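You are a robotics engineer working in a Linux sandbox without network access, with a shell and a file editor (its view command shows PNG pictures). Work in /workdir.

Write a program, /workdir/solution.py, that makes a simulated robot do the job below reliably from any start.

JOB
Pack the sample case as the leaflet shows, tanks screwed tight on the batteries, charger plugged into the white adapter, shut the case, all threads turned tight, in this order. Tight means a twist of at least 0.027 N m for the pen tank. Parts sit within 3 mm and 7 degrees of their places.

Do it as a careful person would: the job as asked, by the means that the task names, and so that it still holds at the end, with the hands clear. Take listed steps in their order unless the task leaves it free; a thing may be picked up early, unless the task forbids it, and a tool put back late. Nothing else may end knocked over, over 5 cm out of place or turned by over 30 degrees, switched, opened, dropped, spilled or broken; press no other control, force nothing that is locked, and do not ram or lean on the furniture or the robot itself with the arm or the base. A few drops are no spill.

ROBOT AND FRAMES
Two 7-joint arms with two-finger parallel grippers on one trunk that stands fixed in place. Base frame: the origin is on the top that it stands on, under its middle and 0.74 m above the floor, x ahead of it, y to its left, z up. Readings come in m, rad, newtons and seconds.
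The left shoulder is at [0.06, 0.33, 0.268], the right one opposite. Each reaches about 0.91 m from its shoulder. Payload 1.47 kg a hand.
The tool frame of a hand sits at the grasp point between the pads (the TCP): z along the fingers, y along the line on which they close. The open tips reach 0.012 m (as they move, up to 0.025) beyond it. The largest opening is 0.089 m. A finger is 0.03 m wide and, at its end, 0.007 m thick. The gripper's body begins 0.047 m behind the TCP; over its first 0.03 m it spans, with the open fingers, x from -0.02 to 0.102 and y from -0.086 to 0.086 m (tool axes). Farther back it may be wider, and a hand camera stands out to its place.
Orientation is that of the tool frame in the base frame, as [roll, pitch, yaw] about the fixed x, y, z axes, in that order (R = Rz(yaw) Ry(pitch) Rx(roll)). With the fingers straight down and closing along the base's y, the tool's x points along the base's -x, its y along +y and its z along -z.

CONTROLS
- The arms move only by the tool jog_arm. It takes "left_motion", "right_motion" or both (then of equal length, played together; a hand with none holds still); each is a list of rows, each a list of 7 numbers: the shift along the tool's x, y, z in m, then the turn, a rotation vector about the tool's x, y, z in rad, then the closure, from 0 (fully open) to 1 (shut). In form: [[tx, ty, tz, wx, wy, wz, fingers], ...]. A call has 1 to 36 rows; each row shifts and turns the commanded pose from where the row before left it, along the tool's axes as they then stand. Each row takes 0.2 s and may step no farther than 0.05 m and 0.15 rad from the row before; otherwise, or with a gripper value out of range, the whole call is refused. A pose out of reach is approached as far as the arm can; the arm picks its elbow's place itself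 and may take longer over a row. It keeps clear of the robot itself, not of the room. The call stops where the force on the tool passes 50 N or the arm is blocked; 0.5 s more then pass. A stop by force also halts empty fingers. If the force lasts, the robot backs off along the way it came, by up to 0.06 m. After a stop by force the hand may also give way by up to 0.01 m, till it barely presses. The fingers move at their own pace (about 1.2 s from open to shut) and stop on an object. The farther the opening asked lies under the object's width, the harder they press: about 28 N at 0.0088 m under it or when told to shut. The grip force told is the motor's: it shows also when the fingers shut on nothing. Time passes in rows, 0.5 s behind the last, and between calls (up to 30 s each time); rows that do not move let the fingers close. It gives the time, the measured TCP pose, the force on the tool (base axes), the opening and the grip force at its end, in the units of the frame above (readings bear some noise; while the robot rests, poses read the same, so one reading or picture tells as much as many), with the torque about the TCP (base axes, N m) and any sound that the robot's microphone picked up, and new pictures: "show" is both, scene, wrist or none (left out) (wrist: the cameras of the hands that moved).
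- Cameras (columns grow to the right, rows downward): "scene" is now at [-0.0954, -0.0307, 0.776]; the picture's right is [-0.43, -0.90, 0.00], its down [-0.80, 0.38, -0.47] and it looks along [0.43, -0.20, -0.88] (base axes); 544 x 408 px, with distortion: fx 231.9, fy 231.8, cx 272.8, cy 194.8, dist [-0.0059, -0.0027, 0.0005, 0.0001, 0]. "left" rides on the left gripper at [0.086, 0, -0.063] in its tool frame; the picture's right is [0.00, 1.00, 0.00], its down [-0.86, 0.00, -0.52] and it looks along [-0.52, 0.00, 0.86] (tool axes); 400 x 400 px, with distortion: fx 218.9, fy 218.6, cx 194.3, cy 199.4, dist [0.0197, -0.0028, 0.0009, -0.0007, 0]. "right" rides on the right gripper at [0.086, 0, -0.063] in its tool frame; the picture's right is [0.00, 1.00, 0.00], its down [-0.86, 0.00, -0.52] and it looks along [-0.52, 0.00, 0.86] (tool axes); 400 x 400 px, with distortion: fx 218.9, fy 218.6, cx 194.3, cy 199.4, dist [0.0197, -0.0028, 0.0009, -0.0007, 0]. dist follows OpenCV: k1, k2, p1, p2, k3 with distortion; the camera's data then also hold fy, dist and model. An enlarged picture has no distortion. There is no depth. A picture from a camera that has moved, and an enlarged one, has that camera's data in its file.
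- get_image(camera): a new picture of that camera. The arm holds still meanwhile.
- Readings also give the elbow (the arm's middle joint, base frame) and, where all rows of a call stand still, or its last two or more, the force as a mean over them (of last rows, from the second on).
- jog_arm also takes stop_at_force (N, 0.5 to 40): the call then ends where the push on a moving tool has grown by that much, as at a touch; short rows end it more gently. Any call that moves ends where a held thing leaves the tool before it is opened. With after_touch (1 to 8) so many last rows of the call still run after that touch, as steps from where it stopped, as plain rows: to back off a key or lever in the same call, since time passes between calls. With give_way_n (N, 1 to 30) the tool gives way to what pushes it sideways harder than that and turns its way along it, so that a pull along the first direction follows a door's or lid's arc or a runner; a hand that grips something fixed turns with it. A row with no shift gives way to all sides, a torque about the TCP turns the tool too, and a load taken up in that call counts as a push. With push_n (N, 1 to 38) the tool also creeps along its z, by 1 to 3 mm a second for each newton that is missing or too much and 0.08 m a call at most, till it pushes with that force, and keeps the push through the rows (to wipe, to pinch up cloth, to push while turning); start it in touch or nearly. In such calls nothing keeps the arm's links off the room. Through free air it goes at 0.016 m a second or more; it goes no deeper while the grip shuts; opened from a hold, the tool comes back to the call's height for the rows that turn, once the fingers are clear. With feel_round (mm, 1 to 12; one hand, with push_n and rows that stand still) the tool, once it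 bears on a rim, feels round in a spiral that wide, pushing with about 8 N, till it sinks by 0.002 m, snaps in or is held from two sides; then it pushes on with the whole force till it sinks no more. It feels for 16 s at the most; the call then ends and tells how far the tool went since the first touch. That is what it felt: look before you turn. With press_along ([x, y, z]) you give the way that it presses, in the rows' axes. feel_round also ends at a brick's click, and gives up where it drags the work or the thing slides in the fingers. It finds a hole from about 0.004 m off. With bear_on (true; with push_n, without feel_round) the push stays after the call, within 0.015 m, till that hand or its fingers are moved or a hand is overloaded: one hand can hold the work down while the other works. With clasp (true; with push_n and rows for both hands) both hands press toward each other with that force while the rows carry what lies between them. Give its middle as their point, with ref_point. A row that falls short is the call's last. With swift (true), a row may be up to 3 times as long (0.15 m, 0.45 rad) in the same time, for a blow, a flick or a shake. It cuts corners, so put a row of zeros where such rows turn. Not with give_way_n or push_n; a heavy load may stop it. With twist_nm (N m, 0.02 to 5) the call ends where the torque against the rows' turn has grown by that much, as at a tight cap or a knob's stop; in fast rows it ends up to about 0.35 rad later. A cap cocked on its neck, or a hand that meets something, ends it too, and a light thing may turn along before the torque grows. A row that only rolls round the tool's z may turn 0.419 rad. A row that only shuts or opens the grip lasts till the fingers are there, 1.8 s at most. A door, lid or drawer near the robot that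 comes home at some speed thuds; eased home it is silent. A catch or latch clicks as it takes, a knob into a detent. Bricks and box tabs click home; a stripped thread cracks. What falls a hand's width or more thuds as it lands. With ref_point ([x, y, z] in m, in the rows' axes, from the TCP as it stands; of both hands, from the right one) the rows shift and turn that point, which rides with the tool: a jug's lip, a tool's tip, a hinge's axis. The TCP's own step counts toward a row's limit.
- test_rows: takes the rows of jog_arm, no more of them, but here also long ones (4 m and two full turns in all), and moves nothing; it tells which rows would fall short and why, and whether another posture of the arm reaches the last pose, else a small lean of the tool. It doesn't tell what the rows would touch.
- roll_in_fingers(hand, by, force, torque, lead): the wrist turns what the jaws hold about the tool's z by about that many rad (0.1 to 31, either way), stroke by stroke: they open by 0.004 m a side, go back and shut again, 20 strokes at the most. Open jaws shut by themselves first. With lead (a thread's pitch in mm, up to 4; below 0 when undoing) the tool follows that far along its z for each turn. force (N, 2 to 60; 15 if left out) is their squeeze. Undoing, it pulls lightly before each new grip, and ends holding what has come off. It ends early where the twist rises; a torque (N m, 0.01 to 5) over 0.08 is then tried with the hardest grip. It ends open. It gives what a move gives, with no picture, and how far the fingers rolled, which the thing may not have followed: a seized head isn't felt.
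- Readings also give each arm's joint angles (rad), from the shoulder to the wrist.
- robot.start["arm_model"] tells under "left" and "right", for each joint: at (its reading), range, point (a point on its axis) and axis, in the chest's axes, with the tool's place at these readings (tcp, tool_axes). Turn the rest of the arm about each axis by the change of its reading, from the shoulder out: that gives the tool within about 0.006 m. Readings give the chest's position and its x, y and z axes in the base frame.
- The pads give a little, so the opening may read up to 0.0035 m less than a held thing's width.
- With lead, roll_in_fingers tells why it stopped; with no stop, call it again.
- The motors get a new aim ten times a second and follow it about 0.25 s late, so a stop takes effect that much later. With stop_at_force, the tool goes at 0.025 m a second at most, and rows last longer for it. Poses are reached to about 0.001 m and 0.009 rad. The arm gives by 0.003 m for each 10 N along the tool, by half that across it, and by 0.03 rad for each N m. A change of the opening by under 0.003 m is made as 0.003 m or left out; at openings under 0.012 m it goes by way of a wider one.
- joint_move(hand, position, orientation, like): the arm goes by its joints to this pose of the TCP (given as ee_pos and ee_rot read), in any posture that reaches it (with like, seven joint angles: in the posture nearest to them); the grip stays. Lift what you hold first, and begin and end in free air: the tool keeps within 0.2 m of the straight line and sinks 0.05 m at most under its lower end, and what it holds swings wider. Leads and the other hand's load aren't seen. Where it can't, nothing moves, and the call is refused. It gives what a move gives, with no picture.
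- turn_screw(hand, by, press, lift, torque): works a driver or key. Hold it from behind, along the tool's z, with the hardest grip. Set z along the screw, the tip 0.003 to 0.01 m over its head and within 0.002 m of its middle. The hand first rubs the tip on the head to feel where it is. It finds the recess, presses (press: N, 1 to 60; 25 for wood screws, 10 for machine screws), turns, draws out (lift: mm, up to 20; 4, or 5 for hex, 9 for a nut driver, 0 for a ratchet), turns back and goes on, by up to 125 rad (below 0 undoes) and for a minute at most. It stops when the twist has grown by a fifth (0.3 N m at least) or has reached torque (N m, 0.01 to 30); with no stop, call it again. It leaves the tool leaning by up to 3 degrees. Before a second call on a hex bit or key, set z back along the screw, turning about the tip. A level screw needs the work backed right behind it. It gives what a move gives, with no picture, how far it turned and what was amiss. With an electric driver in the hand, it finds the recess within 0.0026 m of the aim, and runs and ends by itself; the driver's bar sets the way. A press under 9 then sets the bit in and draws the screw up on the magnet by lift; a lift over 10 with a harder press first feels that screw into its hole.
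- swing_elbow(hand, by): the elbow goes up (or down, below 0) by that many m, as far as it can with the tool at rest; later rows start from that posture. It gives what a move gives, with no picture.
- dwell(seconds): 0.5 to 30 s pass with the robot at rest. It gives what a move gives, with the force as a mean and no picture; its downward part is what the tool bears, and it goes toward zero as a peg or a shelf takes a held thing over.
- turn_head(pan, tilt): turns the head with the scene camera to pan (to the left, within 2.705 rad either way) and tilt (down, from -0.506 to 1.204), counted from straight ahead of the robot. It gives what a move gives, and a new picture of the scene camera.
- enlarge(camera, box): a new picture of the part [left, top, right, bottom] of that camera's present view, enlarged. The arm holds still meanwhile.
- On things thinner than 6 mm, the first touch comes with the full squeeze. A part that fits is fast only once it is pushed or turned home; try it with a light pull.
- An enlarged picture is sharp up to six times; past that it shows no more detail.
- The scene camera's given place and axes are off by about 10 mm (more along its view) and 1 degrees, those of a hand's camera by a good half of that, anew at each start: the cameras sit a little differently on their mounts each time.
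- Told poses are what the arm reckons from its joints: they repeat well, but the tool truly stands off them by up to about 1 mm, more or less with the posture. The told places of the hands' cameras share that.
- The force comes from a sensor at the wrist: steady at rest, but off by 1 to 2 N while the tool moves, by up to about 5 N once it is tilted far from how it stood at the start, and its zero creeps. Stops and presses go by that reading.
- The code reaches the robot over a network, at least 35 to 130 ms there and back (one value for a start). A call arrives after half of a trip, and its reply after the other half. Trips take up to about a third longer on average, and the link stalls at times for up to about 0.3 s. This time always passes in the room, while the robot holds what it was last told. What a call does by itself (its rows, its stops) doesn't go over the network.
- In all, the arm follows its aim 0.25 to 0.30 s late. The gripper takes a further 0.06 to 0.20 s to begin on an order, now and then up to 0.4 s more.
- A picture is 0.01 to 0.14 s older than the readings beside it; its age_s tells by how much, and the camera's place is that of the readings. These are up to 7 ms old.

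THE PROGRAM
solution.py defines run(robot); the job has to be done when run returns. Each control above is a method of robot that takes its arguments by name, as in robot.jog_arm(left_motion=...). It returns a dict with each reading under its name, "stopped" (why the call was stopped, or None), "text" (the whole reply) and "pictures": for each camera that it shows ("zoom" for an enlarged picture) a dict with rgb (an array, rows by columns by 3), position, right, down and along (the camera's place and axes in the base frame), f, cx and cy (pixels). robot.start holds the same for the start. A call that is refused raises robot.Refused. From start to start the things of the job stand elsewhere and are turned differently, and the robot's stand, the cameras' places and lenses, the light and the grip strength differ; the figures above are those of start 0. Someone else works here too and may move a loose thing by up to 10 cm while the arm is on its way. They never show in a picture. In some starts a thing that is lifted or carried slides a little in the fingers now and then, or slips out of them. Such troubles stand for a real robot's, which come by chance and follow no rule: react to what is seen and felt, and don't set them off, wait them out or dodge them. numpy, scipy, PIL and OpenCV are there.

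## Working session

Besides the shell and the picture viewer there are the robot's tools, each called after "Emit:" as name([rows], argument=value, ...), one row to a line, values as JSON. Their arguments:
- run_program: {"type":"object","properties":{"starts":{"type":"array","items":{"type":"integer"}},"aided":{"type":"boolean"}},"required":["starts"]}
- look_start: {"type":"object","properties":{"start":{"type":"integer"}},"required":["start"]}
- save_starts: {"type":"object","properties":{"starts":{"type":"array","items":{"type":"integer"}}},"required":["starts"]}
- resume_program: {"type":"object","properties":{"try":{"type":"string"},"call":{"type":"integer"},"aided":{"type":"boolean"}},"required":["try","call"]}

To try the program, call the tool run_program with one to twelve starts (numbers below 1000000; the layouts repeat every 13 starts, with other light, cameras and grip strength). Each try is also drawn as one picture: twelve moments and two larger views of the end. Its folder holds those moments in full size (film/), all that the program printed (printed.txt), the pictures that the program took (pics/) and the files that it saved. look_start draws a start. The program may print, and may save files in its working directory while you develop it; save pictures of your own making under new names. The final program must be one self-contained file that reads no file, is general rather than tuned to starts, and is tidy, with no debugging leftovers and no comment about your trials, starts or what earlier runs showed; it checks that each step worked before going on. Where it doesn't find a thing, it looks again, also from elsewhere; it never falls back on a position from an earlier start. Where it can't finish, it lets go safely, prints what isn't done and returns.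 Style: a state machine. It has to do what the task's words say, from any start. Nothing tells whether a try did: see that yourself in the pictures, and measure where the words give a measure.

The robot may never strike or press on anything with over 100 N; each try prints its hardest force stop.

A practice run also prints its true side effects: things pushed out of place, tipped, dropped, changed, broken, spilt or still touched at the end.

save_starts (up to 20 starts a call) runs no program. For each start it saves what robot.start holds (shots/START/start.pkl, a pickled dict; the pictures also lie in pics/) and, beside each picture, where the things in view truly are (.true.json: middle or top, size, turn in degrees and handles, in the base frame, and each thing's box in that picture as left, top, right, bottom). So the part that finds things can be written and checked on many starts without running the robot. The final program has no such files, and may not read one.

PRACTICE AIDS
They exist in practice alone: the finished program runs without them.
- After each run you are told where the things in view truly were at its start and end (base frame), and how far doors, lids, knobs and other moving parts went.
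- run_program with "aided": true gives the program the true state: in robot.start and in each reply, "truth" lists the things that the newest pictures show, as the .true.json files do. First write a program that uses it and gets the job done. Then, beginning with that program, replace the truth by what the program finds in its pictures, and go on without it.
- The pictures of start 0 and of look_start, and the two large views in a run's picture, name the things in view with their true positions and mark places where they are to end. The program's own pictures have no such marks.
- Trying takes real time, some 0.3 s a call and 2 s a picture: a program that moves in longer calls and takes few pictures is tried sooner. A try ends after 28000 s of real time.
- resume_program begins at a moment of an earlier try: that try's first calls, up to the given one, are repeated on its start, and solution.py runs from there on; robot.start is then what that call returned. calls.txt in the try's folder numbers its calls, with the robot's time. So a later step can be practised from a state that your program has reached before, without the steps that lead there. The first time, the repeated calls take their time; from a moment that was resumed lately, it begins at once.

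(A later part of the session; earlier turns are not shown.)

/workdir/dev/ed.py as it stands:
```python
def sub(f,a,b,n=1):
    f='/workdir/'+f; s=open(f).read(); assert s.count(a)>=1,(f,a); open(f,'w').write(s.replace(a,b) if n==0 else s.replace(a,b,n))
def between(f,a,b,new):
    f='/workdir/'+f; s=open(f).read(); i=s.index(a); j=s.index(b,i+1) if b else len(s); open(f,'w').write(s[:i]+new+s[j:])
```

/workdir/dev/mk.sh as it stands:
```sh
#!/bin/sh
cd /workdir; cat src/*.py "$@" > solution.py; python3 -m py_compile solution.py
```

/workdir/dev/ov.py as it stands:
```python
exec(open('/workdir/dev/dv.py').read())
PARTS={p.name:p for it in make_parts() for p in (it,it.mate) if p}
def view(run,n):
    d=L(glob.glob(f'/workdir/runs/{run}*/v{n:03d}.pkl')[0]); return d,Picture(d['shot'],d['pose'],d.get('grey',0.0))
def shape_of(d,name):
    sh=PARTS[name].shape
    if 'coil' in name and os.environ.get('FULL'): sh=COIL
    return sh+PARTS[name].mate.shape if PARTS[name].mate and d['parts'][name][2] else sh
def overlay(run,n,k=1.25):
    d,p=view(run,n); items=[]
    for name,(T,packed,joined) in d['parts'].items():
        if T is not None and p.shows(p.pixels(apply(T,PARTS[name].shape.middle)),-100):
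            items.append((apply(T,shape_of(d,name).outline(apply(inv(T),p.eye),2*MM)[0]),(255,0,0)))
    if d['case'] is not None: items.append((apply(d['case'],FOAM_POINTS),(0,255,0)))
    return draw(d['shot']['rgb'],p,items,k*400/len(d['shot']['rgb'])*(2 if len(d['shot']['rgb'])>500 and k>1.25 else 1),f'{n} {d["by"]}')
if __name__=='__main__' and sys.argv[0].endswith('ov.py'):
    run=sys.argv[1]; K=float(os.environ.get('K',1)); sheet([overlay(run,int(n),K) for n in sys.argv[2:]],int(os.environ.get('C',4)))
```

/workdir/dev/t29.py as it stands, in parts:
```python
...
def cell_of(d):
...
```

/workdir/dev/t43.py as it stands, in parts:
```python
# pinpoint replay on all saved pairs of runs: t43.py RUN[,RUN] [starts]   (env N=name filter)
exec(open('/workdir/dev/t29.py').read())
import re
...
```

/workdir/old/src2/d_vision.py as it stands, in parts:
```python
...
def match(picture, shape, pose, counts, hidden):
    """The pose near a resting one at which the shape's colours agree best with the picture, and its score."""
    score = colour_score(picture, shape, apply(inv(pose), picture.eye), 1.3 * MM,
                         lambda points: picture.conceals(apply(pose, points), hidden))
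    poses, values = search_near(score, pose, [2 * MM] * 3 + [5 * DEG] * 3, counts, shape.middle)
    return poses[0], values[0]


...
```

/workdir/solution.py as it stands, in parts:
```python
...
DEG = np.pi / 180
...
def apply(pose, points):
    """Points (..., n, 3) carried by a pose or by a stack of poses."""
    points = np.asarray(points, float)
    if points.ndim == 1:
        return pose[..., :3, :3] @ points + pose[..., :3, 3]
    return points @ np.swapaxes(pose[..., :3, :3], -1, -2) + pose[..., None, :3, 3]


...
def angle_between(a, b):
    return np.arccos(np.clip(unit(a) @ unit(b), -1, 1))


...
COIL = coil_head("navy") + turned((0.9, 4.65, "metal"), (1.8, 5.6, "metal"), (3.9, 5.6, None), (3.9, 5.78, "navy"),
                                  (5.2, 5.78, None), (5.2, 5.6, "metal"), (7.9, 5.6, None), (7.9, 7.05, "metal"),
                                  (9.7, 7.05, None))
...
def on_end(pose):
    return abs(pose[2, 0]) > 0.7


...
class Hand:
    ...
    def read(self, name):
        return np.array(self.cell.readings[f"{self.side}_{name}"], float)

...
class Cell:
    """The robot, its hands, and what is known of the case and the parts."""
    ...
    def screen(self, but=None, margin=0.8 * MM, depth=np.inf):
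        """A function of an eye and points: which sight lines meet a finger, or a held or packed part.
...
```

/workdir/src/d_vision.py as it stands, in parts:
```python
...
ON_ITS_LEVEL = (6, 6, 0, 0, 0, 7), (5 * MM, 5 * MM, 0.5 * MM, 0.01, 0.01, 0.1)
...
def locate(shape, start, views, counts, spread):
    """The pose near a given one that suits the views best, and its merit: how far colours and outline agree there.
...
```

View /workdir/runs/040_start78/film.png

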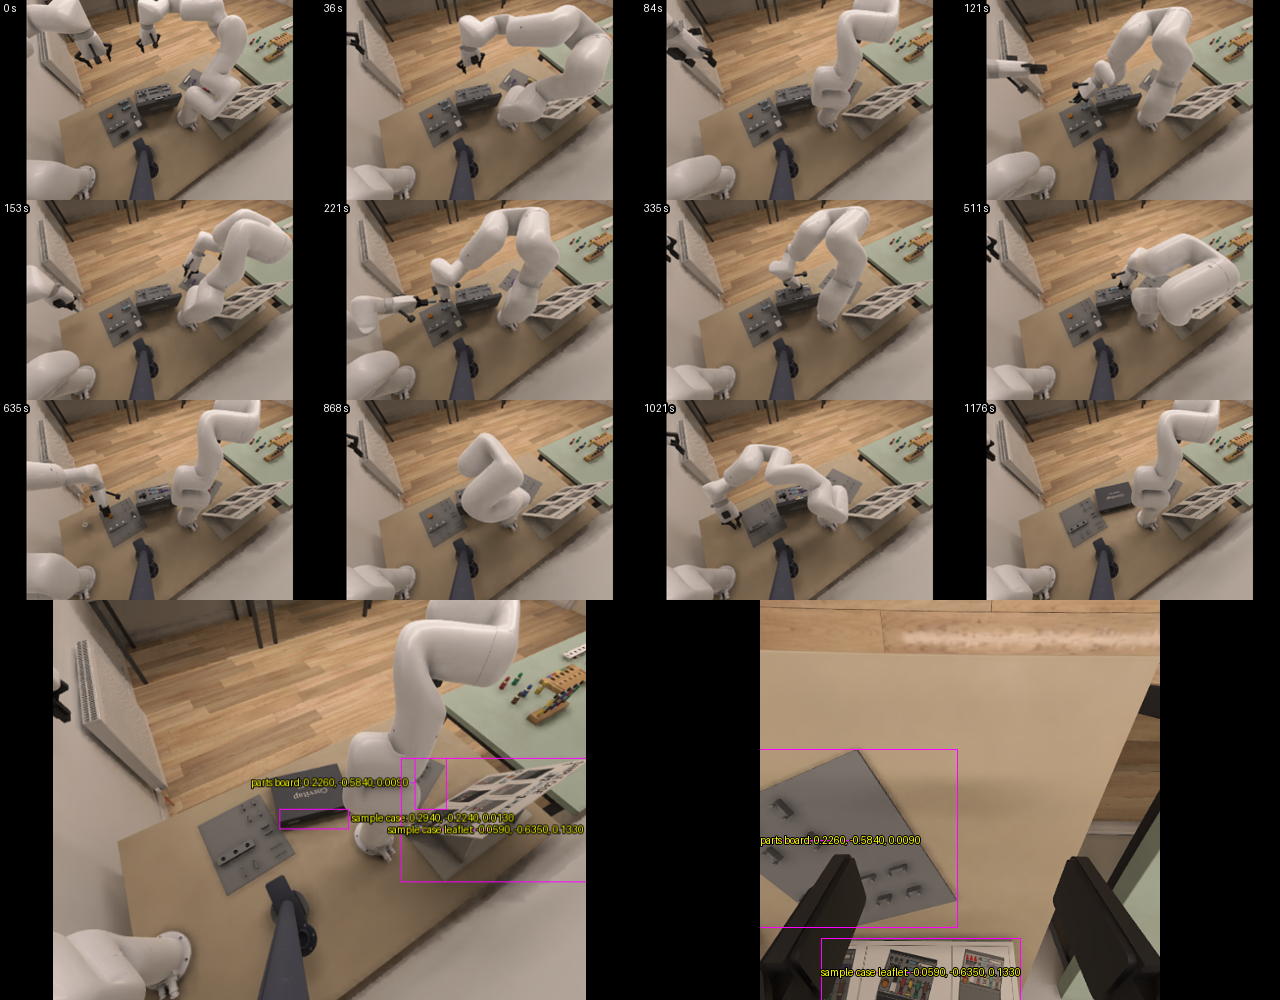

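```bash
cd /workdir && tail -42 runs/040_start78/log.txt | cut -c1-200; grep -E "TROUBLE|pinpoint|detour" runs/040_start*/log.txt | cut -c1-200
```

```text
    v109    still 0.78 [-2.11  0.07  2.38 -0.   -0.19  0.  ]
    v109 held coil 3 0.78 0.78 [ 0.03  0.02  3.2   0.03 -0.19 -0.03]
        true spare coil [-0.45 -0.12  0.68] tilt 1 vs 0.27
    v110    still 0.82 [-2.1   0.05  2.33 -0.   -0.17  0.  ]
    v110 held coil 3 0.82 0.84 [ 0.   -0.01  3.15  0.02 -0.17 -0.03]
        true spare coil [-0.64  0.35  0.88] tilt 1 vs 0.28
    v110 seat coil 3 [ 0.18 -0.28  0.78] [ 0.7 -0.3 -0.1] fd 0.0
    v111 seated coil 3 0 0.87 [0.2  0.12 0.01] [0.   0.01 2.2 ]
INSPECT coil 3 [call 686, t 1119, real 1205]
    v112 case 0.95 [ 1.41  2.07  0.15  0.06 -0.11 -0.02]
    v112 seated white battery 0 0.8 [-0.03 -0.16 -0.01] [ 0.08  0.   -0.05]
    v112 seated purple battery 0 0.69 [-0.27  0.36 -0.01] [ 0.08 -0.   -0.42]
    v112 seated car adapter 0 0.7 [ 0.37 -0.9  -0.01] [-0.    0.    0.36]
    v112 seated charger 0 0.85 [-0.61  0.45  0.01] [-0.    0.08 -0.04]
    v112 seated red bottle 0 0.85 [ 0.21 -0.55  0.01] [-0.    0.05  0.1 ]
    v112 seated yellow bottle 0 0.88 [ 0.81 -0.33  0.  ] [-0.    0.01  0.21]
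    v112 seated green bottle 0 0.88 [-0.43 -0.56  0.  ] [0.   0.   0.42]
    v112 seated brown bottle 0 0.84 [-0.33  0.14 -0.01] [ 0.   -0.06 -0.09]
    v112 seated tin 0 0.9 [-0.39  0.82  0.01] [-0.03  0.02  0.01]
    v112 seated coil 1 0 0.65 [-0.19 -0.34 -0.  ] [-0.01 -0.02  0.61]
    v112 seated coil 2 0 0.68 [ 0.69 -0.6  -0.  ] [ 0.02 -0.03  1.52]
    v112 seated coil 3 0 0.7 [ 0.37 -0.6  -0.  ] [ 0.   -0.03  0.81]
SHUT coil 3 [call 698, t 1134, real 1215]
    [709] heard click
    v112 lid left [0.06 0.1  0.05] 0.66 ['click'] [-1.  -0.2  0.4]
    sample case [ -2.24  -1.95 -13.14] 75.0 0
    white pen battery [ 62.24 -73.88  -1.13] 165.0 90
    purple pen battery [ 29.97 -73.07  -1.08] 165.0 90
    tobacco sample bottle [ -40.97 -102.11    0.08] -105.0 90
    menthol sample bottle [-41.44 -65.     0.02] -105.0 90
    vanilla sample bottle [-40.23 -26.42  -0.04] -105.0 90
    cherry sample bottle [-40.7   10.69  -0.1 ] -105.0 90
    white mains adapter [-55.83  56.34   0.86] 76.0 90
    car adapter [27.33 78.25  0.69] 165.0 90
    spare coil [63.22 79.44  3.63] -12.0 0
    spare coil [ 62.65 105.14   3.59] 11.0 0
    spare coil [62.82 53.48  3.67] -12.0 0
    seal tin [-51.51  98.84   2.78] 78.0 0
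    pen tank [62.57 -4.5  -1.24] -15.0 90
    pen tank [30.3  -3.7  -1.19] -15.0 90
    plug-in charger [-23.82  56.5    0.8 ] 76.0 90
FINISH coil 3 [call 711, t 1174, real 1254]
runs/040_start78/log.txt:  TROUBLE the right hand did not get hold of the white battery [call 98]
runs/040_start78/log.txt:    v18 pinpoint [0.9 0.9 0.9 0.8] 0.9 [ 310.61 -513.69   20.76] [-0.39  0.92 -0.01]
runs/040_start78/log.txt:    v51 detour right 0.03 [0.2  0.18 0.01] [-1.  0.  0.]
runs/040_start78/log.txt:  TROUBLE the coil 1 slipped out of the left hand [call 556]
runs/040_start78/log.txt:    v94 pinpoint [0.67 0.66 0.66 0.6 ] 0.67 [290.44 -32.41  11.03] [-0.08  1.   -0.06]
runs/040_start78/log.txt:    v94 detour right 0.01 [ 0.28  0.19 -0.  ] [-0.  0.  1.]
```

```bash
cd /workdir && grep -n -B12 -A14 "did not get hold" runs/040_start78/log.txt | cut -c1-200; sed -n 88,102p runs/040_start78/calls.txt | cut -c1-260
```

```text
25-HAND_OVER tank 1 [call 68, t 109, real 390]
26-    v13    still 0.9 [ 0.3  -0.05 -0.37  0.01  0.08 -0.01]
27-    v13 held tank 1 0.9 0.9 [-0.04  0.   -0.48 -0.05  0.08 -0.13]
28-        true pen tank [-0.53 -0.98 -0.05] tilt 55 vs 55.0
29-    v14    still 0.81 [ 0.07 -0.24 -0.26 -0.12  0.21  0.07]
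30-    v14 sight tank 1 0.81 [-0.28 -0.12  0.13  0.21  0.   -0.14]
31-    v15    still 0.96 [-0.38  0.05  0.37 -0.08  0.23 -0.  ]
32-    v15 held tank 1 0.96 0.91 [-0.    0.13  0.45 -0.23  0.23  0.18]
33-        true pen tank [-0.28  0.47  0.44] tilt 55 vs 54.99
34-PICK white battery [call 86, t 132, real 410]
35-    v15 pick white battery right 0 2.56
36-    v16 resting white battery 0.68 [-1.93  5.31  0.   -0.29 -0.12 -0.07]
37:  TROUBLE the right hand did not get hold of the white battery [call 98]
38-RECOVER white battery [call 98, t 150, real 423]
39-PINPOINT white battery [call 100, t 153, real 425]
40-    v18 pinpoint [0.9 0.9 0.9 0.8] 0.9 [ 310.61 -513.69   20.76] [-0.39  0.92 -0.01]
41-PICK white battery [call 109, t 164, real 446]
42-    v18 pick white battery right 2 5.43
43-    v19 resting white battery 0.89 [ 0.27 -0.6   0.   -0.13 -0.05 -0.06]
44-START_THREAD white battery [call 122, t 194, real 468]
45-    v20    still 0.61 [-0.16  0.07  0.4  -0.01 -0.86  0.01]
46-    v20 held white battery 0.61 0.61 [ 0.07  0.07  0.59 -0.01 -0.86 -0.01]
47-        true white pen ba [-0.13 -0.45  3.54] tilt 48 vs 54.8
48-    v21    still 0.97 [-1.08 -0.05  1.    0.03  1.97 -0.02]
49-    v21 held tank 1 0.97 0.86 [ 0.48 -0.11  0.86  0.07  1.98 -0.03]
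50-        true pen tank [-0.4   0.16  0.27] tilt 55 vs 54.72
51-    v22    still 0.69 [-0.16  0.02  0.27 -0.01 -0.74  0.02]
88 137.4 s joint_move
89 138.4 s jog_arm
90 140.1 s joint_move
91 141.6 s joint_move
92 143.3 s joint_move
93 143.4 s enlarge
94 144.7 s jog_arm
95 145.8 s jog_arm
96 147.5 s jog_arm
97 148.7 s jog_arm
98 149.8 s jog_arm
99 150.7 s jog_arm
100 153.4 s jog_arm
101 155.3 s jog_arm
102 156.9 s joint_move
```

```bash
cd /workdir && cat dev/st.py | head -30; python3 dev/st.py 040 2>&1 | tail -30
```

```text
import re,glob,sys,collections,numpy as np
run=sys.argv[1]; S=collections.defaultdict(list); seated=collections.defaultdict(list); rolled=[]
for f in sorted(glob.glob(f'/workdir/runs/{run}_*/log.txt')):
    n=0;cur=None;r=[]
    for l in list(open(f))+['END']:
        if not l.startswith(' '):
            if n: S[cur].append(n)
            if r: rolled.append('+'.join(r)); r=[]
            n=0
        m=re.search(r' seat (\w+ ?\w*) \[',l)
        if m: n+=1; cur=re.sub(r'(red|yellow|green|brown|white|purple) | \d','',m.group(1))
        m=re.search(r' seated ([a-z]+ ?\w*?) ([-\d.]+) ([-\d.]+) \[(.*?)\] \[(.*?)\]',l)
        if m: seated[re.sub(r'(red|yellow|green|brown|white|purple) | \d','',m.group(1))].append([float(m.group(2)),float(m.group(3))]+[float(x) for x in m.group(4).split()][:2])
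        m=re.search(r'rolled ([-\d.]+)',l)
        if m: r.append('%.1f'%float(m.group(1)))
for k,v in S.items(): print(k,sorted(collections.Counter(v).items()))
for k,v in seated.items(): v=np.array(v); print(k,len(v),'score min/med',v[:,0].min(),np.median(v[:,0]).round(2),'share',v[:,1].min(),np.median(v[:,1]).round(2),'max xy',np.abs(v[:,2:]).max(0))
print(rolled)
battery [(1, 24)]
car adapter [(1, 12)]
charger [(1, 12)]
bottle [(1, 48)]
tin [(1, 12)]
coil [(1, 34), (2, 2)]
battery 48 score min/med 0.0 0.0 share 0.61 0.82 max xy [0.75 0.61]
car adapter 24 score min/med 0.0 0.0 share 0.64 0.72 max xy [0.99 1.11]
charger 24 score min/med 0.0 0.0 share 0.63 0.82 max xy [0.99 0.55]
bottle 96 score min/med 0.0 0.0 share 0.71 0.91 max xy [1.13 0.74]
tin 24 score min/med 0.0 0.0 share 0.47 0.8 max xy [1.62 0.91]
coil 72 score min/med 0.0 0.0 share 0.65 0.82 max xy [0.69 0.99]
['12.8+0.0', '12.9+0.0', '12.8+0.0', '12.7+0.0', '12.8+0.0', '12.7+0.0', '12.7+0.0', '12.8+0.0', '12.4+0.0', '12.8+0.0', '12.8+0.0', '12.8+0.0', '12.8+0.0', '12.8+0.0', '12.8+0.0', '12.6+0.0', '12.8+0.0', '12.8+0.0', '12.7+0.0', '12.7+0.0', '12.8+0.0', '12.8+0.0', '12.8+0.2', '12.8+0.0']
```

```bash
cd /workdir && K=1 C=3 python3 dev/ov.py 040_start78 16 17 19 && sed -n 44,72p runs/040_start78/log.txt | cut -c1-180; grep -h "resting" runs/040_start*/log.txt | awk '{m=$0; sub(/\[.*/,"",m); n=split(m,a," "); if (a[n]<0.75) print}' | cut -c1-140
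```

```text
START_THREAD white battery [call 122, t 194, real 468]
    v20    still 0.61 [-0.16  0.07  0.4  -0.01 -0.86  0.01]
    v20 held white battery 0.61 0.61 [ 0.07  0.07  0.59 -0.01 -0.86 -0.01]
        true white pen ba [-0.13 -0.45  3.54] tilt 48 vs 54.8
    v21    still 0.97 [-1.08 -0.05  1.    0.03  1.97 -0.02]
    v21 held tank 1 0.97 0.86 [ 0.48 -0.11  0.86  0.07  1.98 -0.03]
        true pen tank [-0.4   0.16  0.27] tilt 55 vs 54.72
    v22    still 0.69 [-0.16  0.02  0.27 -0.01 -0.74  0.02]
    v22 held white battery 0.69 0.65 [-0.01  0.02  0.47 -0.   -0.74 -0.01]
        true white pen ba [-0.5  -0.23  3.51] tilt 48 vs 54.91
    v24    still 0.29 [ 0.06  0.22 -0.46  0.19 -0.64 -0.22]
    v24    slid 0.94 [-0.79  0.68  2.05 -0.06 -6.45  0.16]
    v24 sight white battery 0.94 [-0.58 -0.24  1.46  6.45  0.08 -0.14]
    v24    adopted 1.33 -6.48
    v24    still 0.68 [-0.42 -1.29 -1.08 -1.5   0.09 -0.21]
    v24 sight tank 1 0.68 [0.33 1.02 0.47 1.5  0.22 0.05]
    v24 misfit [-21.46  -0.84   4.6 ] [-0.   -6.21  0.31]
    v25    still 0.97 [-1.47  0.04  0.74  0.02  1.96 -0.02]
    v25 held tank 1 0.97 0.94 [0.01 0.02 0.86 0.02 1.97 0.01]
        true pen tank [ 0.01 -0.42  0.39] tilt 49 vs 48.7
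    v26    still 0.83 [ 0.57 -0.09 -0.65 -0.01 -0.05  0.02]
    v26 held white battery 0.83 0.81 [-0.01 -0.17 -0.85  0.02 -0.05  0.14]
        true white pen ba [ 1.14 -0.06  0.63] tilt 48 vs 48.43
    v28    still 0.9 [ 0.8   0.48 -0.02 -0.16  0.06  0.02]
    v28 sight white battery 0.9 [-0.45 -0.78 -0.16 -0.06  0.16  0.01]
    v28    still 0.75 [-0.72 -0.33 -0.32  0.43  0.22 -0.02]
    v28 sight tank 1 0.75 [ 0.5  -0.26  0.79 -0.43  0.17 -0.15]
    v28 misfit [-22.57  -0.57  -0.01] [ 0.   -0.22  0.19]
    v28 touch True [-0.54  0.37 -0.33] [-0.9  0.9  1. ]
    v47 resting charger 0.67 [ 0.3  -0.58  0.   -0.16  0.47 -0.2 ]
    v80 resting coil 1 0.72 [-0.94 -0.3  -0.    0.02 -0.25  0.  ]
    v16 resting white battery 0.68 [-1.93  5.31  0.   -0.29 -0.12 -0.07]
    v52 resting white adapter 0.74 [-1.46  0.52  0.   -0.15  0.47 -0.14]
    v95 resting coil 1 0.74 [-0.1   1.11  0.    0.18  0.03  0.24]
    v97 resting coil 1 0.72 [ 0.84  0.45  0.    0.29 -1.44 -0.  ]
    v85 resting coil 2 0.74 [-1.37  0.18  0.   -0.27  0.24 -0.  ]
    v12 resting tank 1 0.7 [ 0.53 -1.48  0.   -0.51  0.02  0.07]
    v26 resting tank 2 0.69 [ 0.55 -1.43  0.   -0.32  0.01  0.01]
    v98 resting coil 3 0.73 [-0.98 -0.3   0.    0.01  0.27 -0.  ]
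```

View /workdir/pics/m1.png

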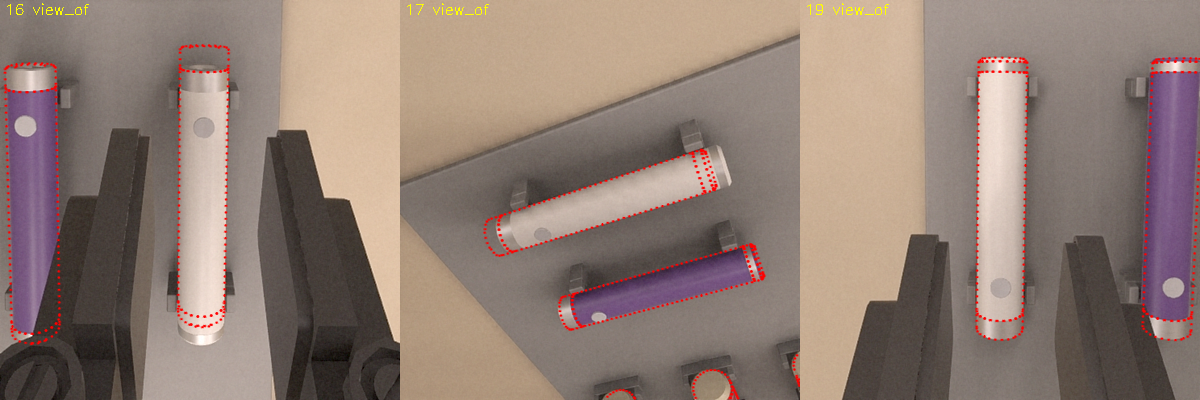

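```bash
cd /workdir && cat src/d_vision.py src/e_models.py; cat dev/t29.py | head -20
```

```text
# ---------------------------------------------------------------- vision

# Colours against the boards' grey, as logarithms: brightness, red over green, green over blue.
PALETTE = {"red": (-0.5, 0.88, -0.09), "yellow": (0, 0.12, 0.72), "green": (-0.4, -0.79, 0.3),
           "brown": (-0.6, 0.29, 0.22), "purple": (-0.45, 0.27, -0.54), "blue": (0.1, -0.28, -0.13),
           "orange": (-0.2, 0.37, 0.62), "navy": (-0.3, -0.085, -0.17)}
# Colours told by their contrast with what lies beside them: the step in brightness, and their tint.
SHADES = {"white": (0.25, 0, 0), "cream": (0.25, 0.05, 0.16), "black": (-0.2, 0, 0)}


class Picture:
    """An undistorted picture with its camera's pose (x right, y down, z along the view)."""

    def __init__(self, shot, pose, grey=0.0):
        self.pose, self.eye, self.maps = pose, pose[:3, 3], {}
        self.focal, self.centre = shot["f"], np.array([shot["cx"], shot["cy"]])
        self.size = np.array(shot["rgb"].shape[1::-1])
        self.tones = np.log(cv2.GaussianBlur(shot["rgb"].astype(np.float32), (0, 0), 0.8) + 12) - np.float32(grey)

    def pixels(self, points):
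        local = (points - self.eye) @ self.pose[:3, :3]
        return self.centre + self.focal * local[..., :2] / np.maximum(local[..., 2:], 0.01)

    def shows(self, pixels, border=2):
        return ((pixels > border) & (pixels < self.size - 1 - border)).all(-1)

    def conceals(self, points, hidden):
        """Which points lie outside the picture or, by hidden(eye, points), behind something."""
        return ~self.shows(self.pixels(points), 3) | hidden(self.eye, points)

    def sample(self, image, pixels):
        pixels = pixels.astype(np.float32)
        return cv2.remap(image, pixels[..., 0], pixels[..., 1], cv2.INTER_LINEAR, borderMode=cv2.BORDER_REPLICATE)

    def grey(self):
        """The tone of the boards and the foam: of all that is not dark in the work area, the less yellow part."""
        pixels = self.pixels(work_grid(4 * MM, 0.0))
        tones = self.sample(self.tones, pixels[None, self.shows(pixels, 40)])[0]
        tones = tones[tones.mean(1) > np.percentile(tones.mean(1), 80) - 0.8]
        yellow = tones[:, 0] - tones[:, 2]
        return np.median(tones[yellow < np.percentile(yellow, 10) + 0.12], 0)

    def likeness(self, colour):
        """A map of how well each pixel agrees with a colour; a step of 1 is a clear border."""
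        if colour not in self.maps:
            light, tint = self.tones.mean(2), -np.diff(self.tones) @ np.complex64([1, 1j])
            if colour in SHADES:
                step, *wanted = SHADES[colour]
                self.maps[colour] = light / step - np.abs(tint - complex(*wanted)) / 0.2
            else:
                brightness, *wanted = PALETTE[colour]
                ratio = tint / complex(*wanted)
                self.maps[colour] = (np.clip((np.abs(ratio) - 0.4) / 0.25, 0, 1)
                                     * np.exp(-(np.angle(ratio) / 0.25) ** 2 - ((light - brightness) / 0.9) ** 2))
        return self.maps[colour]

    def edges(self, points, across, brighter, reach):
        """For each outline point the strongest edge near it: its pixel, its normal and a weight.

        brighter is +1 or -1 where the picture is known to get brighter or darker across the outline, else 0.
        """
        pixels = self.pixels(points)
        tangent = unit(self.pixels(points + 0.1 * MM * np.cross(unit(points - self.eye), across)) - pixels)
        normal = np.c_[tangent[:, 1], -tangent[:, 0]]
        normal *= np.sign(((self.pixels(points + 0.1 * MM * across) - pixels) * normal).sum(1, keepdims=True))
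        steps = np.arange(-reach - 2, reach + 2.01, 0.5)
        lines = pixels[:, None] + steps[:, None] * normal[:, None]
        profile = np.mean([self.sample(self.tones, lines + side * tangent[:, None]) for side in (-1.5, 0, 1.5)], 0)
        profile = np.exp(profile) / np.exp(profile.mean(1, keepdims=True))
        slope, steps = profile[:, 2:] - profile[:, :-2], steps[1:-1]
        strength = np.linalg.norm(slope, axis=2) * (slope.sum(2) * brighter[:, None] >= 0)
        before, here, after = strength[:, :-2], strength[:, 1:-1], strength[:, 2:]
        merit = np.sqrt(here) * (here >= before) * (here > after) * np.exp(-(steps[1:-1] / reach) ** 2)
        best = np.arange(len(points)), merit.argmax(1)
        a, b, c = before[best], here[best], after[best]
        found = steps[1:-1][best[1]] + 0.25 * (a - c) / np.minimum(a - 2 * b + c, -1e-9)
        weight = np.clip(b / 0.08 - 0.25, 0, 1) * (merit[best] > 0) * self.shows(pixels, 3)
        return pixels + np.clip(found, -reach - 1, reach + 1)[:, None] * normal, normal, weight


def fit(views, pose, spread, reach, axes=np.eye(3), prior=None, pivot=(0, 0, 0)):
    """Lay a model's outline on the edges of pictures; gives the pose and the share of the outline that was found.

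    views holds (picture, outline) pairs, where outline(picture, pose) gives the points, their directions across
    and the brighter side in the model's frame. spread tells how far the pose may lie from the prior (three
    shifts along the axes, three turns about the model's pivot), and reach how far off edges are sought at first.
    """
    prior = pose if prior is None else prior
    scale = np.kron(np.eye(2), axes.T) / np.array(spread)[:, None]
    stiffness, share, to_pivot = scale.T @ scale, 0.0, shift(*pivot)
    for stage, shrink in enumerate((1, 0.7, 0.45, 0.3, 0.2, 0.12)):
        if stage % 2 == 0:
            outlines = [outline(picture, pose) for picture, outline in views]
        matches = []
        for (picture, _), (points, across, brighter) in zip(views, outlines):
            if len(points) < 8:
                return prior, 0.0
            density = picture.focal / np.linalg.norm(apply(pose, points.mean(0)) - picture.eye)
            near = max(2.0, shrink * reach * density)
            found = picture.edges(apply(pose, points), across @ pose[:3, :3].T, brighter, near)
            matches.append((picture, points, *found, near, max(0.3, 0.06 * MM * density)))
        for _ in range(3):
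            normal_matrix, agreeing = stiffness.copy(), []
            gradient = stiffness @ offset(prior @ to_pivot, pose @ to_pivot)
            for picture, points, pixels, normal, weight, near, noise in matches:
                placed = apply(pose, points)
                local = (placed - picture.eye) @ picture.pose[:3, :3]
                misfit = ((picture.pixels(placed) - pixels) * normal).sum(1)
                effect = np.c_[normal, -(normal * local[:, :2]).sum(1) / local[:, 2]] @ picture.pose[:3, :3].T
                effect *= picture.focal / local[:, 2:]
                effect = np.c_[effect, np.cross(placed - apply(pose, pivot), effect)]
                trust = weight / (1 + (misfit / max(2 * noise, near / 3)) ** 2) ** 2 * 40 / len(points) / noise ** 2
                normal_matrix += effect.T @ (effect * trust[:, None])
                gradient += effect.T @ (trust * misfit)
                agreeing.append((weight > 0) & (np.abs(misfit) < 3 * noise))
            pose = nudge(pose @ to_pivot, -np.linalg.solve(normal_matrix, gradient)) @ inv(to_pivot)
            share = np.concatenate(agreeing).mean()
    return pose, share


def shape_outline(shape, hidden, light=("white", "cream")):
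    """The outline function of a part; hidden(eye, points) tells which points other things hide."""
    def outline(picture, pose):
        points, across, colours = shape.outline(apply(inv(pose), picture.eye))
        shade = 1.0 * np.isin(colours, light) - np.isin(colours, ("black", "navy", "dark"))
        keep = ~picture.conceals(apply(pose, points), hidden)
        return points[keep], across[keep], np.sign(shade[1] - shade[0])[keep]
    return outline


def in_batches(score, poses):
    return np.concatenate([np.zeros(0)] + [score(poses[k:k + 4000]) for k in range(0, len(poses), 4000)])


def spread_out(places, stances):
    """Each of the stances at each of the places."""
    poses = np.repeat(np.array(stances)[None], len(places), 0)
    poses[..., :3, 3] += places[:, None]
    return poses.reshape(-1, 4, 4)


def search(score, poses, moves, keep=8):
    """The best poses by a score: the given ones are ranked, then the best are improved by ever smaller moves."""
    mixes = np.array(list(itertools.product((0, -1, 1), repeat=len(moves)))) @ np.array(moves)
    poses = poses[np.argsort(-in_batches(score, poses))[:keep]]
    for size in (1, 0.5, 0.5, 0.25):
        tries = np.repeat(poses[:, None], len(mixes), 1)
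        tries[..., :3, :3] = Rotation.from_rotvec(size * mixes[:, 3:]).as_matrix() @ tries[..., :3, :3]
        tries[..., :3, 3] += size * mixes[:, :3]
        values = score(tries.reshape(-1, 4, 4)).reshape(len(poses), -1)
        poses, values = tries[np.arange(len(poses)), values.argmax(1)], values.max(1)
    order = np.argsort(-values)
    return poses[order], values[order]


def lattice(pose, moves, counts):
    """The pose nudged by all whole multiples of the moves, up to counts either way."""
    mixes = np.array(list(itertools.product(*[range(-count, count + 1) for count in counts]))) @ np.array(moves)
    poses = np.tile(pose, (len(mixes), 1, 1))
    poses[:, :3, :3] = Rotation.from_rotvec(mixes[:, 3:]).as_matrix() @ pose[:3, :3]
    poses[:, :3, 3] += mixes[:, :3]
    return poses


def contrast_score(picture, points, across, brighter, width):
    """A score of poses: how far the picture gets brighter, darker or just different across an outline, as it should."""
    def score(poses):
        inner, outer = (picture.sample(picture.tones, picture.pixels(apply(poses, points + side * width * across)))
                        for side in (-1, 1))
        step = np.where(brighter == 0, np.abs(outer - inner).max(2), (outer - inner).mean(2) * brighter)
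        return np.clip(step, -0.3, 0.3).mean(1) / 0.3
    return score


def colour_score(picture, shape, eye, width, hidden=lambda points: np.zeros(len(points), bool)):
    """A score of poses: how far the shape's colours, as seen from an eye in its frame, begin and end where they should.

    The navy rings are too thin for that; they only have to show near their places, and only from the side.
    """
    points, across, borders = shape.outline(eye, 1.5 * width)
    pairs = np.array([points - width * across, points + width * across])
    colours = shape.colours[shape.cast(eye, pairs.reshape(-1, 3))[1]].reshape(2, -1)
    usable = (colours[0] != colours[1]) & ~hidden(pairs[0]) & ~hidden(pairs[1])
    terms = []
    for colour in (*PALETTE, *SHADES):
        inside, outside = np.concatenate([pairs[:, usable & (colours[0] == colour)],
                                          pairs[::-1, usable & (colours[1] == colour)]], 1)
        if colour == "navy":
            inside, outside = points[(borders == colour).any(0) & ~hidden(points) & (abs(unit(eye)[0]) < 0.95)], None
        if len(inside):
            spread = int(0.7 * width * picture.focal / np.linalg.norm(eye)) if outside is None else 0
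            terms.append((cv2.dilate(picture.likeness(colour), np.ones((2 * spread + 1,) * 2)), inside, outside))
    weights = np.sqrt([len(inside) for _, inside, _ in terms])

    def score(poses):
        total = np.zeros(len(poses))
        for (likeness, *sides), weight in zip(terms, weights):
            inside, outside = (0 if side is None else picture.sample(likeness, picture.pixels(apply(poses, side)))
                               for side in sides)
            total += weight / weights.sum() * np.clip(inside - outside, -1, 1).mean(1)
        return total
    return score


def work_grid(spacing, height):
    """Points all over the part of the table where things may lie."""
    (x0, y0), (x1, y1) = TABLE_AREA
    return np.stack(np.meshgrid(np.arange(x0, x1, spacing), np.arange(y0, y1, spacing), height), -1).reshape(-1, 3)


def search_near(score, pose, steps, counts, pivot, axes=np.eye(3)):
    """The best poses and their scores, up to counts steps away: shifts along the axes, then turns about the pivot."""
    to_pivot, searched = shift(*pivot), np.nonzero(counts)[0]
    moves = (np.kron(np.eye(2), axes.T) * np.array(steps)[:, None])[searched]
    poses, values = search(lambda poses: score(poses @ inv(to_pivot)),
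                           lattice(pose @ to_pivot, moves, np.array(counts)[searched]), moves, 3)
    return poses @ inv(to_pivot), values


GOOD_MERIT, FAIR_MERIT, SLIGHT_MERIT = 0.55, 0.33, 0.12
# How far a resting part is sought (in steps of 2 mm and 5 degrees), and how far it may then be fitted.
ON_ITS_LEVEL = (6, 6, 0, 0, 0, 7), (5 * MM, 5 * MM, 0.5 * MM, 0.01, 0.01, 0.1)
ANYHOW = (2, 2, 2, 3, 3, 2), (5 * MM, 5 * MM, 5 * MM, 0.1, 0.1, 0.1)


def agreement(shape, near, views, width):
    """The colour score of poses near a given one, over (picture, hidden) pairs."""
    scores = [colour_score(picture, shape, apply(inv(near), picture.eye), width,
                           lambda points: picture.conceals(apply(near, points), hidden)) for picture, hidden in views]
    return lambda poses: np.mean([score(poses) for score in scores], 0)


def locate(shape, start, views, counts, spread):
    """The pose near a given one that suits the views best, and its merit: how far colours and outline agree there.

    One picture tells depth badly, so with only one the part keeps its height. Two never agree to a hair, so each is
    judged at a pose fitted to it alone.
    """
    pose, steps = start, [2 * MM] * 3 + [5 * DEG] * 3
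    for counts in (counts, np.minimum(counts, (1, 1, 1, 1, 1, 2))):
        pose = search_near(agreement(shape, pose, views, 1.3 * MM), pose, steps, counts, shape.middle)[0][0]
    outlines = [(picture, shape_outline(shape, hidden)) for picture, hidden in views]
    swung = lattice(pose @ shift(*shape.middle), [(0, 0, 0, 0, 0, 3.5 * DEG)], [1])[[1, 0, 2]] @ shift(*-shape.middle)
    pose, share = max((fit(outlines, near, spread, 2 * MM, pivot=shape.middle) for near in swung),
                      key=lambda fitted: fitted[1])
    fits = [(pose, share)]
    if len(views) == 1:
        middle = apply(pose, shape.middle)
        sight = middle - views[0][0].eye
        pose = shift(*sight / sight[2] * (apply(start, shape.middle) - middle)[2]) @ pose
    else:
        fits = [fit([outline], pose, [0.3 * MM] * 3 + [0.01] * 3, 1.5 * MM, pivot=shape.middle) for outline in outlines]
    return pose, np.mean([agreement(shape, near, [view], MM)(near[None])[0] * np.sqrt(share)
                          for view, (near, share) in zip(views, fits)])


def combine(sightings):
    """The nudge that sets a part on its mate, from (eye, part's pose, mate's pose) for each camera.

    A camera is trusted across its line of sight far more than along it.
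    """
    weights, sums = np.zeros((6, 6)), np.zeros(6)
    for eye, part, mate in sightings:
        sideways = unit(np.cross(mate[:3, 0], part[:3, 3] - eye))
        weight = np.eye(6)
        weight[:3, :3] += 30 * np.outer(sideways, sideways)
        weight[3:, 3:] += 30 * np.outer(np.cross(mate[:3, 0], sideways), np.cross(mate[:3, 0], sideways))
        weights, sums = weights + weight, sums + weight @ offset(part, mate)
    return np.linalg.solve(weights, sums)


def stitch(shots):
    """One shot from overlapping enlarged shots of a view, from the top left one to the bottom right one."""
    first, last = shots[0], shots[-1]
    size = [int(len(last["rgb"]) + first[key] - last[key]) - 2 for key in ("cx", "cy")]
    canvas = np.zeros((size[1], size[0], 3), np.float32)
    for shot in shots:
        scale = first["f"] / shot["f"]
        onto = np.array([[scale, 0, first["cx"] - scale * shot["cx"]], [0, scale, first["cy"] - scale * shot["cy"]]])
        tile = cv2.warpAffine(shot["rgb"].astype(np.float32), onto, size, borderValue=(np.nan,) * 3)
        covered = np.isfinite(tile[..., 0])
        shared = covered & (canvas.min(2) > 40)
        exposure = np.median(canvas[shared] / (tile[shared] + 0.1)) if shared.any() else 1.0
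        canvas[covered] = exposure * tile[covered]
    return {**first, "rgb": canvas}


# ---------------------------------------------------------------- the fingers and the case as the cameras see them

# Straight edges of a finger (mm): from and to (x, y beyond the pad's face, z beyond the tip), and the way out.
FINGER_EDGES = [((16.05, 6.98, -14), (16.05, 6.98, -5), (1, 1, 0)), ((15.17, 2.8, -1.8), (15.17, 6.2, -1.8), (1, 0, 1)),
                ((-11, 0.06, -1.57), (10, 0.06, -1.57), (0, -1, 1)),
                ((-14.56, 0.06, -30), (-14.56, 0.06, -6), (-1, -1, 0)),
                ((7.99, 13.96, -27), (7.99, 13.96, -14), (1, 1, 0))]

FOAM_TOP = 0.026
HINGE_X = -0.0895
BOTTLE_ROWS = (13.55, -24.45, -62.5, -100.5)
PEN_ROWS = (63.55, 31.55)
COIL_ROWS = (107.55, 81.55, 55.55)
BOTTLE_TAG_X, PEN_TAG_Y = -78.7, -118.2
# Openings in the foam (mm; x toward the case's front, y to its left): x0, x1, y0, y1, or x, y and radius.
POCKETS = ([(x - 7.72, x + 7.72, -113.4, 32.4) for x in PEN_ROWS]
           + [(12.5, 80.5, -66.5, -38.5), (14.35, 40.75, 88.75, 110.35), (17.05, 38.05, 50.7, 88.75),
              (3.55, 51.55, 60.55, 82.55), (-33.75, 0.3, 46.85, 68.3), (-75.25, -33.75, 41.9, 73.3),
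              (-39.5, -17.5, -119.6, 34.55)]
           + [(-50.9, -7.7, y - 10.25, y + 10.25) for y in BOTTLE_ROWS]
           + [(-71.25, -50.9, y - 8, y + 8) for y in BOTTLE_ROWS])
ROUND_POCKETS = [(63.5, y, 6.67) for y in COIL_ROWS] + [(-50.5, 100.6, 16.7)]


def finger_outline(opening):
    pieces = []
    for (start, end, out), sign in itertools.product(FINGER_EDGES, (1, -1)):
        ends = np.array([start, end]) * MM + (0, opening / 2, finger_tip(opening))
        points, tangents = along(ends * (1, sign, 1), MM)
        pieces.append((points, tangents, np.tile(np.multiply(out, (1, sign, 1)), (len(points), 1))))
    points, tangents, out = (np.concatenate(column) for column in zip(*pieces))

    def outline(picture, pose):
        across = unit(np.cross(tangents, points - apply(inv(pose), picture.eye)))
        keep = picture.shows(picture.pixels(apply(pose, points)))
        return points[keep], across[keep], np.sign((across * out).sum(1))[keep]
    return outline


def in_pockets(points, grown=0.0):
    """In how many of the foam's openings each point of the case lies."""
    x, y = points[..., 0] / MM, points[..., 1] / MM
    return (sum((x > x0 - grown) & (x < x1 + grown) & (y > y0 - grown) & (y < y1 + grown) for x0, x1, y0, y1 in POCKETS)
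            + sum(np.hypot(x - cx, y - cy) < radius + grown for cx, cy, radius in ROUND_POCKETS))


def rectangle(x0, x1, y0, y1):
    return along(np.array([(x0, y0, 0), (x1, y0, 0), (x1, y1, 0), (x0, y1, 0)]) * MM, 2.5 * MM, True)


def foam_edges():
    """Points on the foam's edges, the way from each onto the foam, and 1 where that is the brighter side."""
    rims = [rectangle(*pocket) for pocket in POCKETS]
    rims += [along(np.c_[x + radius * np.cos(SIDES), y + radius * np.sin(SIDES), 0 * SIDES] * MM, 2 * MM, True)
             for x, y, radius in ROUND_POCKETS]
    points, tangents = (np.concatenate(column) for column in zip(*rims))
    out = np.cross(tangents, UP)
    keep = np.all([(in_pockets(points + MM * (out + side * tangents)) == 0)
                   & (in_pockets(points + MM * (side * tangents - out)) > 0) for side in (-1.2, 1.2)], 0)
    front_and_sides = np.array([(-85.4, -122.4, 0), (84.5, -122.4, 0), (84.5, 121.6, 0), (-85.4, 121.6, 0)])
    border, way = along(front_and_sides * MM, 4 * MM)
    edges = [(points[keep], tangents[keep], 1), (border, -way, 1)]
    edges += [(*rectangle(BOTTLE_TAG_X - 5, BOTTLE_TAG_X + 5, y - 11.05, y + 11.05), 0) for y in BOTTLE_ROWS]
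    return (np.vstack([points for points, _, _ in edges]), np.cross(np.vstack([way for _, way, _ in edges]), UP),
            np.concatenate([np.full(len(points), brighter) for points, _, brighter in edges]))


FOAM_POINTS, FOAM_ACROSS, FOAM_BRIGHTER = foam_edges()


def case_outline(hidden):
    def outline(picture, pose):
        keep = ~picture.conceals(apply(pose, FOAM_POINTS), hidden)
        return FOAM_POINTS[keep], FOAM_ACROSS[keep], FOAM_BRIGHTER[keep]
    return outline


exec(open('/workdir/dev/ov.py').read())
def cell_of(d):
    m=mock(0); c=m.cell; c.case=d['case']
    for s,(tool,op,name,hold) in d['hands'].items():
        h=c.hands[s]; c.readings[s+'_ee_pos']=tool[:3,3]; c.readings[s+'_ee_rot']=Rotation.from_matrix(tool[:3,:3]).as_euler('xyz'); c.readings[s+'_grip_width']=op; h.hold=hold
        h.part=next((p for p in c.parts if p.name==name),None)
    c.items=[p for p in c.items if p.name in d['parts']]
    for p in list(c.items):
        if p.mate and d['parts'][p.name][2]: p.join_mate()
    for p in c.parts:
        T,p.packed,_=d['parts'][p.name]; p.known=T is not None; p.pose=T
        if p.packed: p.seat=inv(c.case)@T
    return c
def views(run,by):
    for f in sorted(glob.glob(f'/workdir/runs/{run}*/v*.pkl')):
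        d=L(f)
        if d['by'] in by: yield f.split('/')[-2][-2:],d,Picture(d['shot'],d['pose'],d['grey'])
if sys.argv[0].endswith('t29.py'):
  ims=[]; Cell.note=lambda *a:0; R=[]
  for s,d,p in views('026',('check_case',)):
```

```bash
cd /workdir && cp solution.py /tmp/sol_old.py && python3 - <<'E'
exec(open('dev/ed.py').read())
sub('src/d_vision.py','''for near in swung),
                      key=''','''for near in (*swung, start)),
                      key=''')
E
cat > dev/t44.py <<'E'
# replay of measure_resting: t44.py RUN [name filter]; prints those that differ from the log or are off the truth
exec(open('/workdir/dev/t29.py').read())
import re
Cell.note=lambda *a:0
R={}
for f in sorted(glob.glob(f'/workdir/runs/{sys.argv[1]}_start*/log.txt')):
    r=f.split('/')[-2]; state=''
    for l in open(f):
        if not l.startswith(' '): state=l.split()[0]
        m=re.match(r'\s+v(\d+) resting (.*?) ([\d.]+) \[',l)
        if not m or state!='PICK' or sys.argv[2:] and sys.argv[2] not in m.group(2): continue
        n,name=int(m.group(1)),m.group(2); (d0,_),(d1,p)=view(r,n-1),view(r,n)
        c=cell_of(d1); part=next(q for q in c.parts if q.name==name); start=d0['parts'][name][0]; old=part.pose
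        if start is None: continue
        if 'coil' in name and not on_end(start): part.shape=COIL
        pose,merit=locate(part.shape,start,[(p,c.screen(part))],*ON_ITS_LEVEL)
        a,b=apply(pose,part.shape.middle),apply(old,part.shape.middle)
        t=min(d1['truth'],key=lambda t:np.linalg.norm(a-t['centre']))
        R.setdefault(re.sub(r'(red|yellow|green|brown|white|purple) | \d','',name),[]).append([np.linalg.norm((a-t['centre'])[:2])*1e3,np.linalg.norm((b-t['centre'])[:2])*1e3,merit])
        if np.linalg.norm(a-b)>.6e-3 or angle_between(pose[:3,0],old[:3,0])>1*DEG: print(r,n,name,'merit',m.group(3),'-> %.2f'%merit,'new',((a-t['centre'])*1e3).round(1),'old',((b-t['centre'])*1e3).round(1),flush=True)
for k,v in R.items(): v=np.array(v); print(k,len(v),'err new mean/max',v[:,0].mean().round(2),v[:,0].max().round(2),'old',v[:,1].mean().round(2),v[:,1].max().round(2),'merit min',v[:,2].min().round(2))
E
dev/mk.sh; timeout 570 python3 dev/t44.py 040
```

```text
040_start76 45 white adapter merit 0.99 -> 1.00 new [1. 0. 0.] old [ 0.8 -0.1  0. ]
040_start78 16 white battery merit 0.68 -> 0.78 new [ 0.3 -0.5  0. ] old [-2.   4.8  0. ]
040_start78 54 white adapter merit 0.94 -> 0.61 new [ 2.4 -5.5 49.8] old [ 0.2 -0.2 -0. ]
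040_start78 97 coil 1 merit 0.72 -> 0.00 new [-15.9 -13.7  50.1] old [-0.2  0.5 -0.4]
tank 24 err new mean/max 0.57 1.48 old 0.57 1.48 merit min 0.69
battery 25 err new mean/max 0.71 1.34 old 0.89 5.18 merit min 0.78
car adapter 12 err new mean/max 1.11 2.07 old 1.11 2.07 merit min 0.79
adapter 13 err new mean/max 1.2 6.0 old 0.75 1.62 merit min 0.61
charger 12 err new mean/max 1.01 1.71 old 1.0 1.71 merit min 0.67
bottle 48 err new mean/max 0.63 1.44 old 0.63 1.44 merit min 0.79
tin 12 err new mean/max 0.75 1.11 old 0.75 1.11 merit min 0.94
coil 38 err new mean/max 1.18 20.99 old 0.64 1.5 merit min 0.0
```

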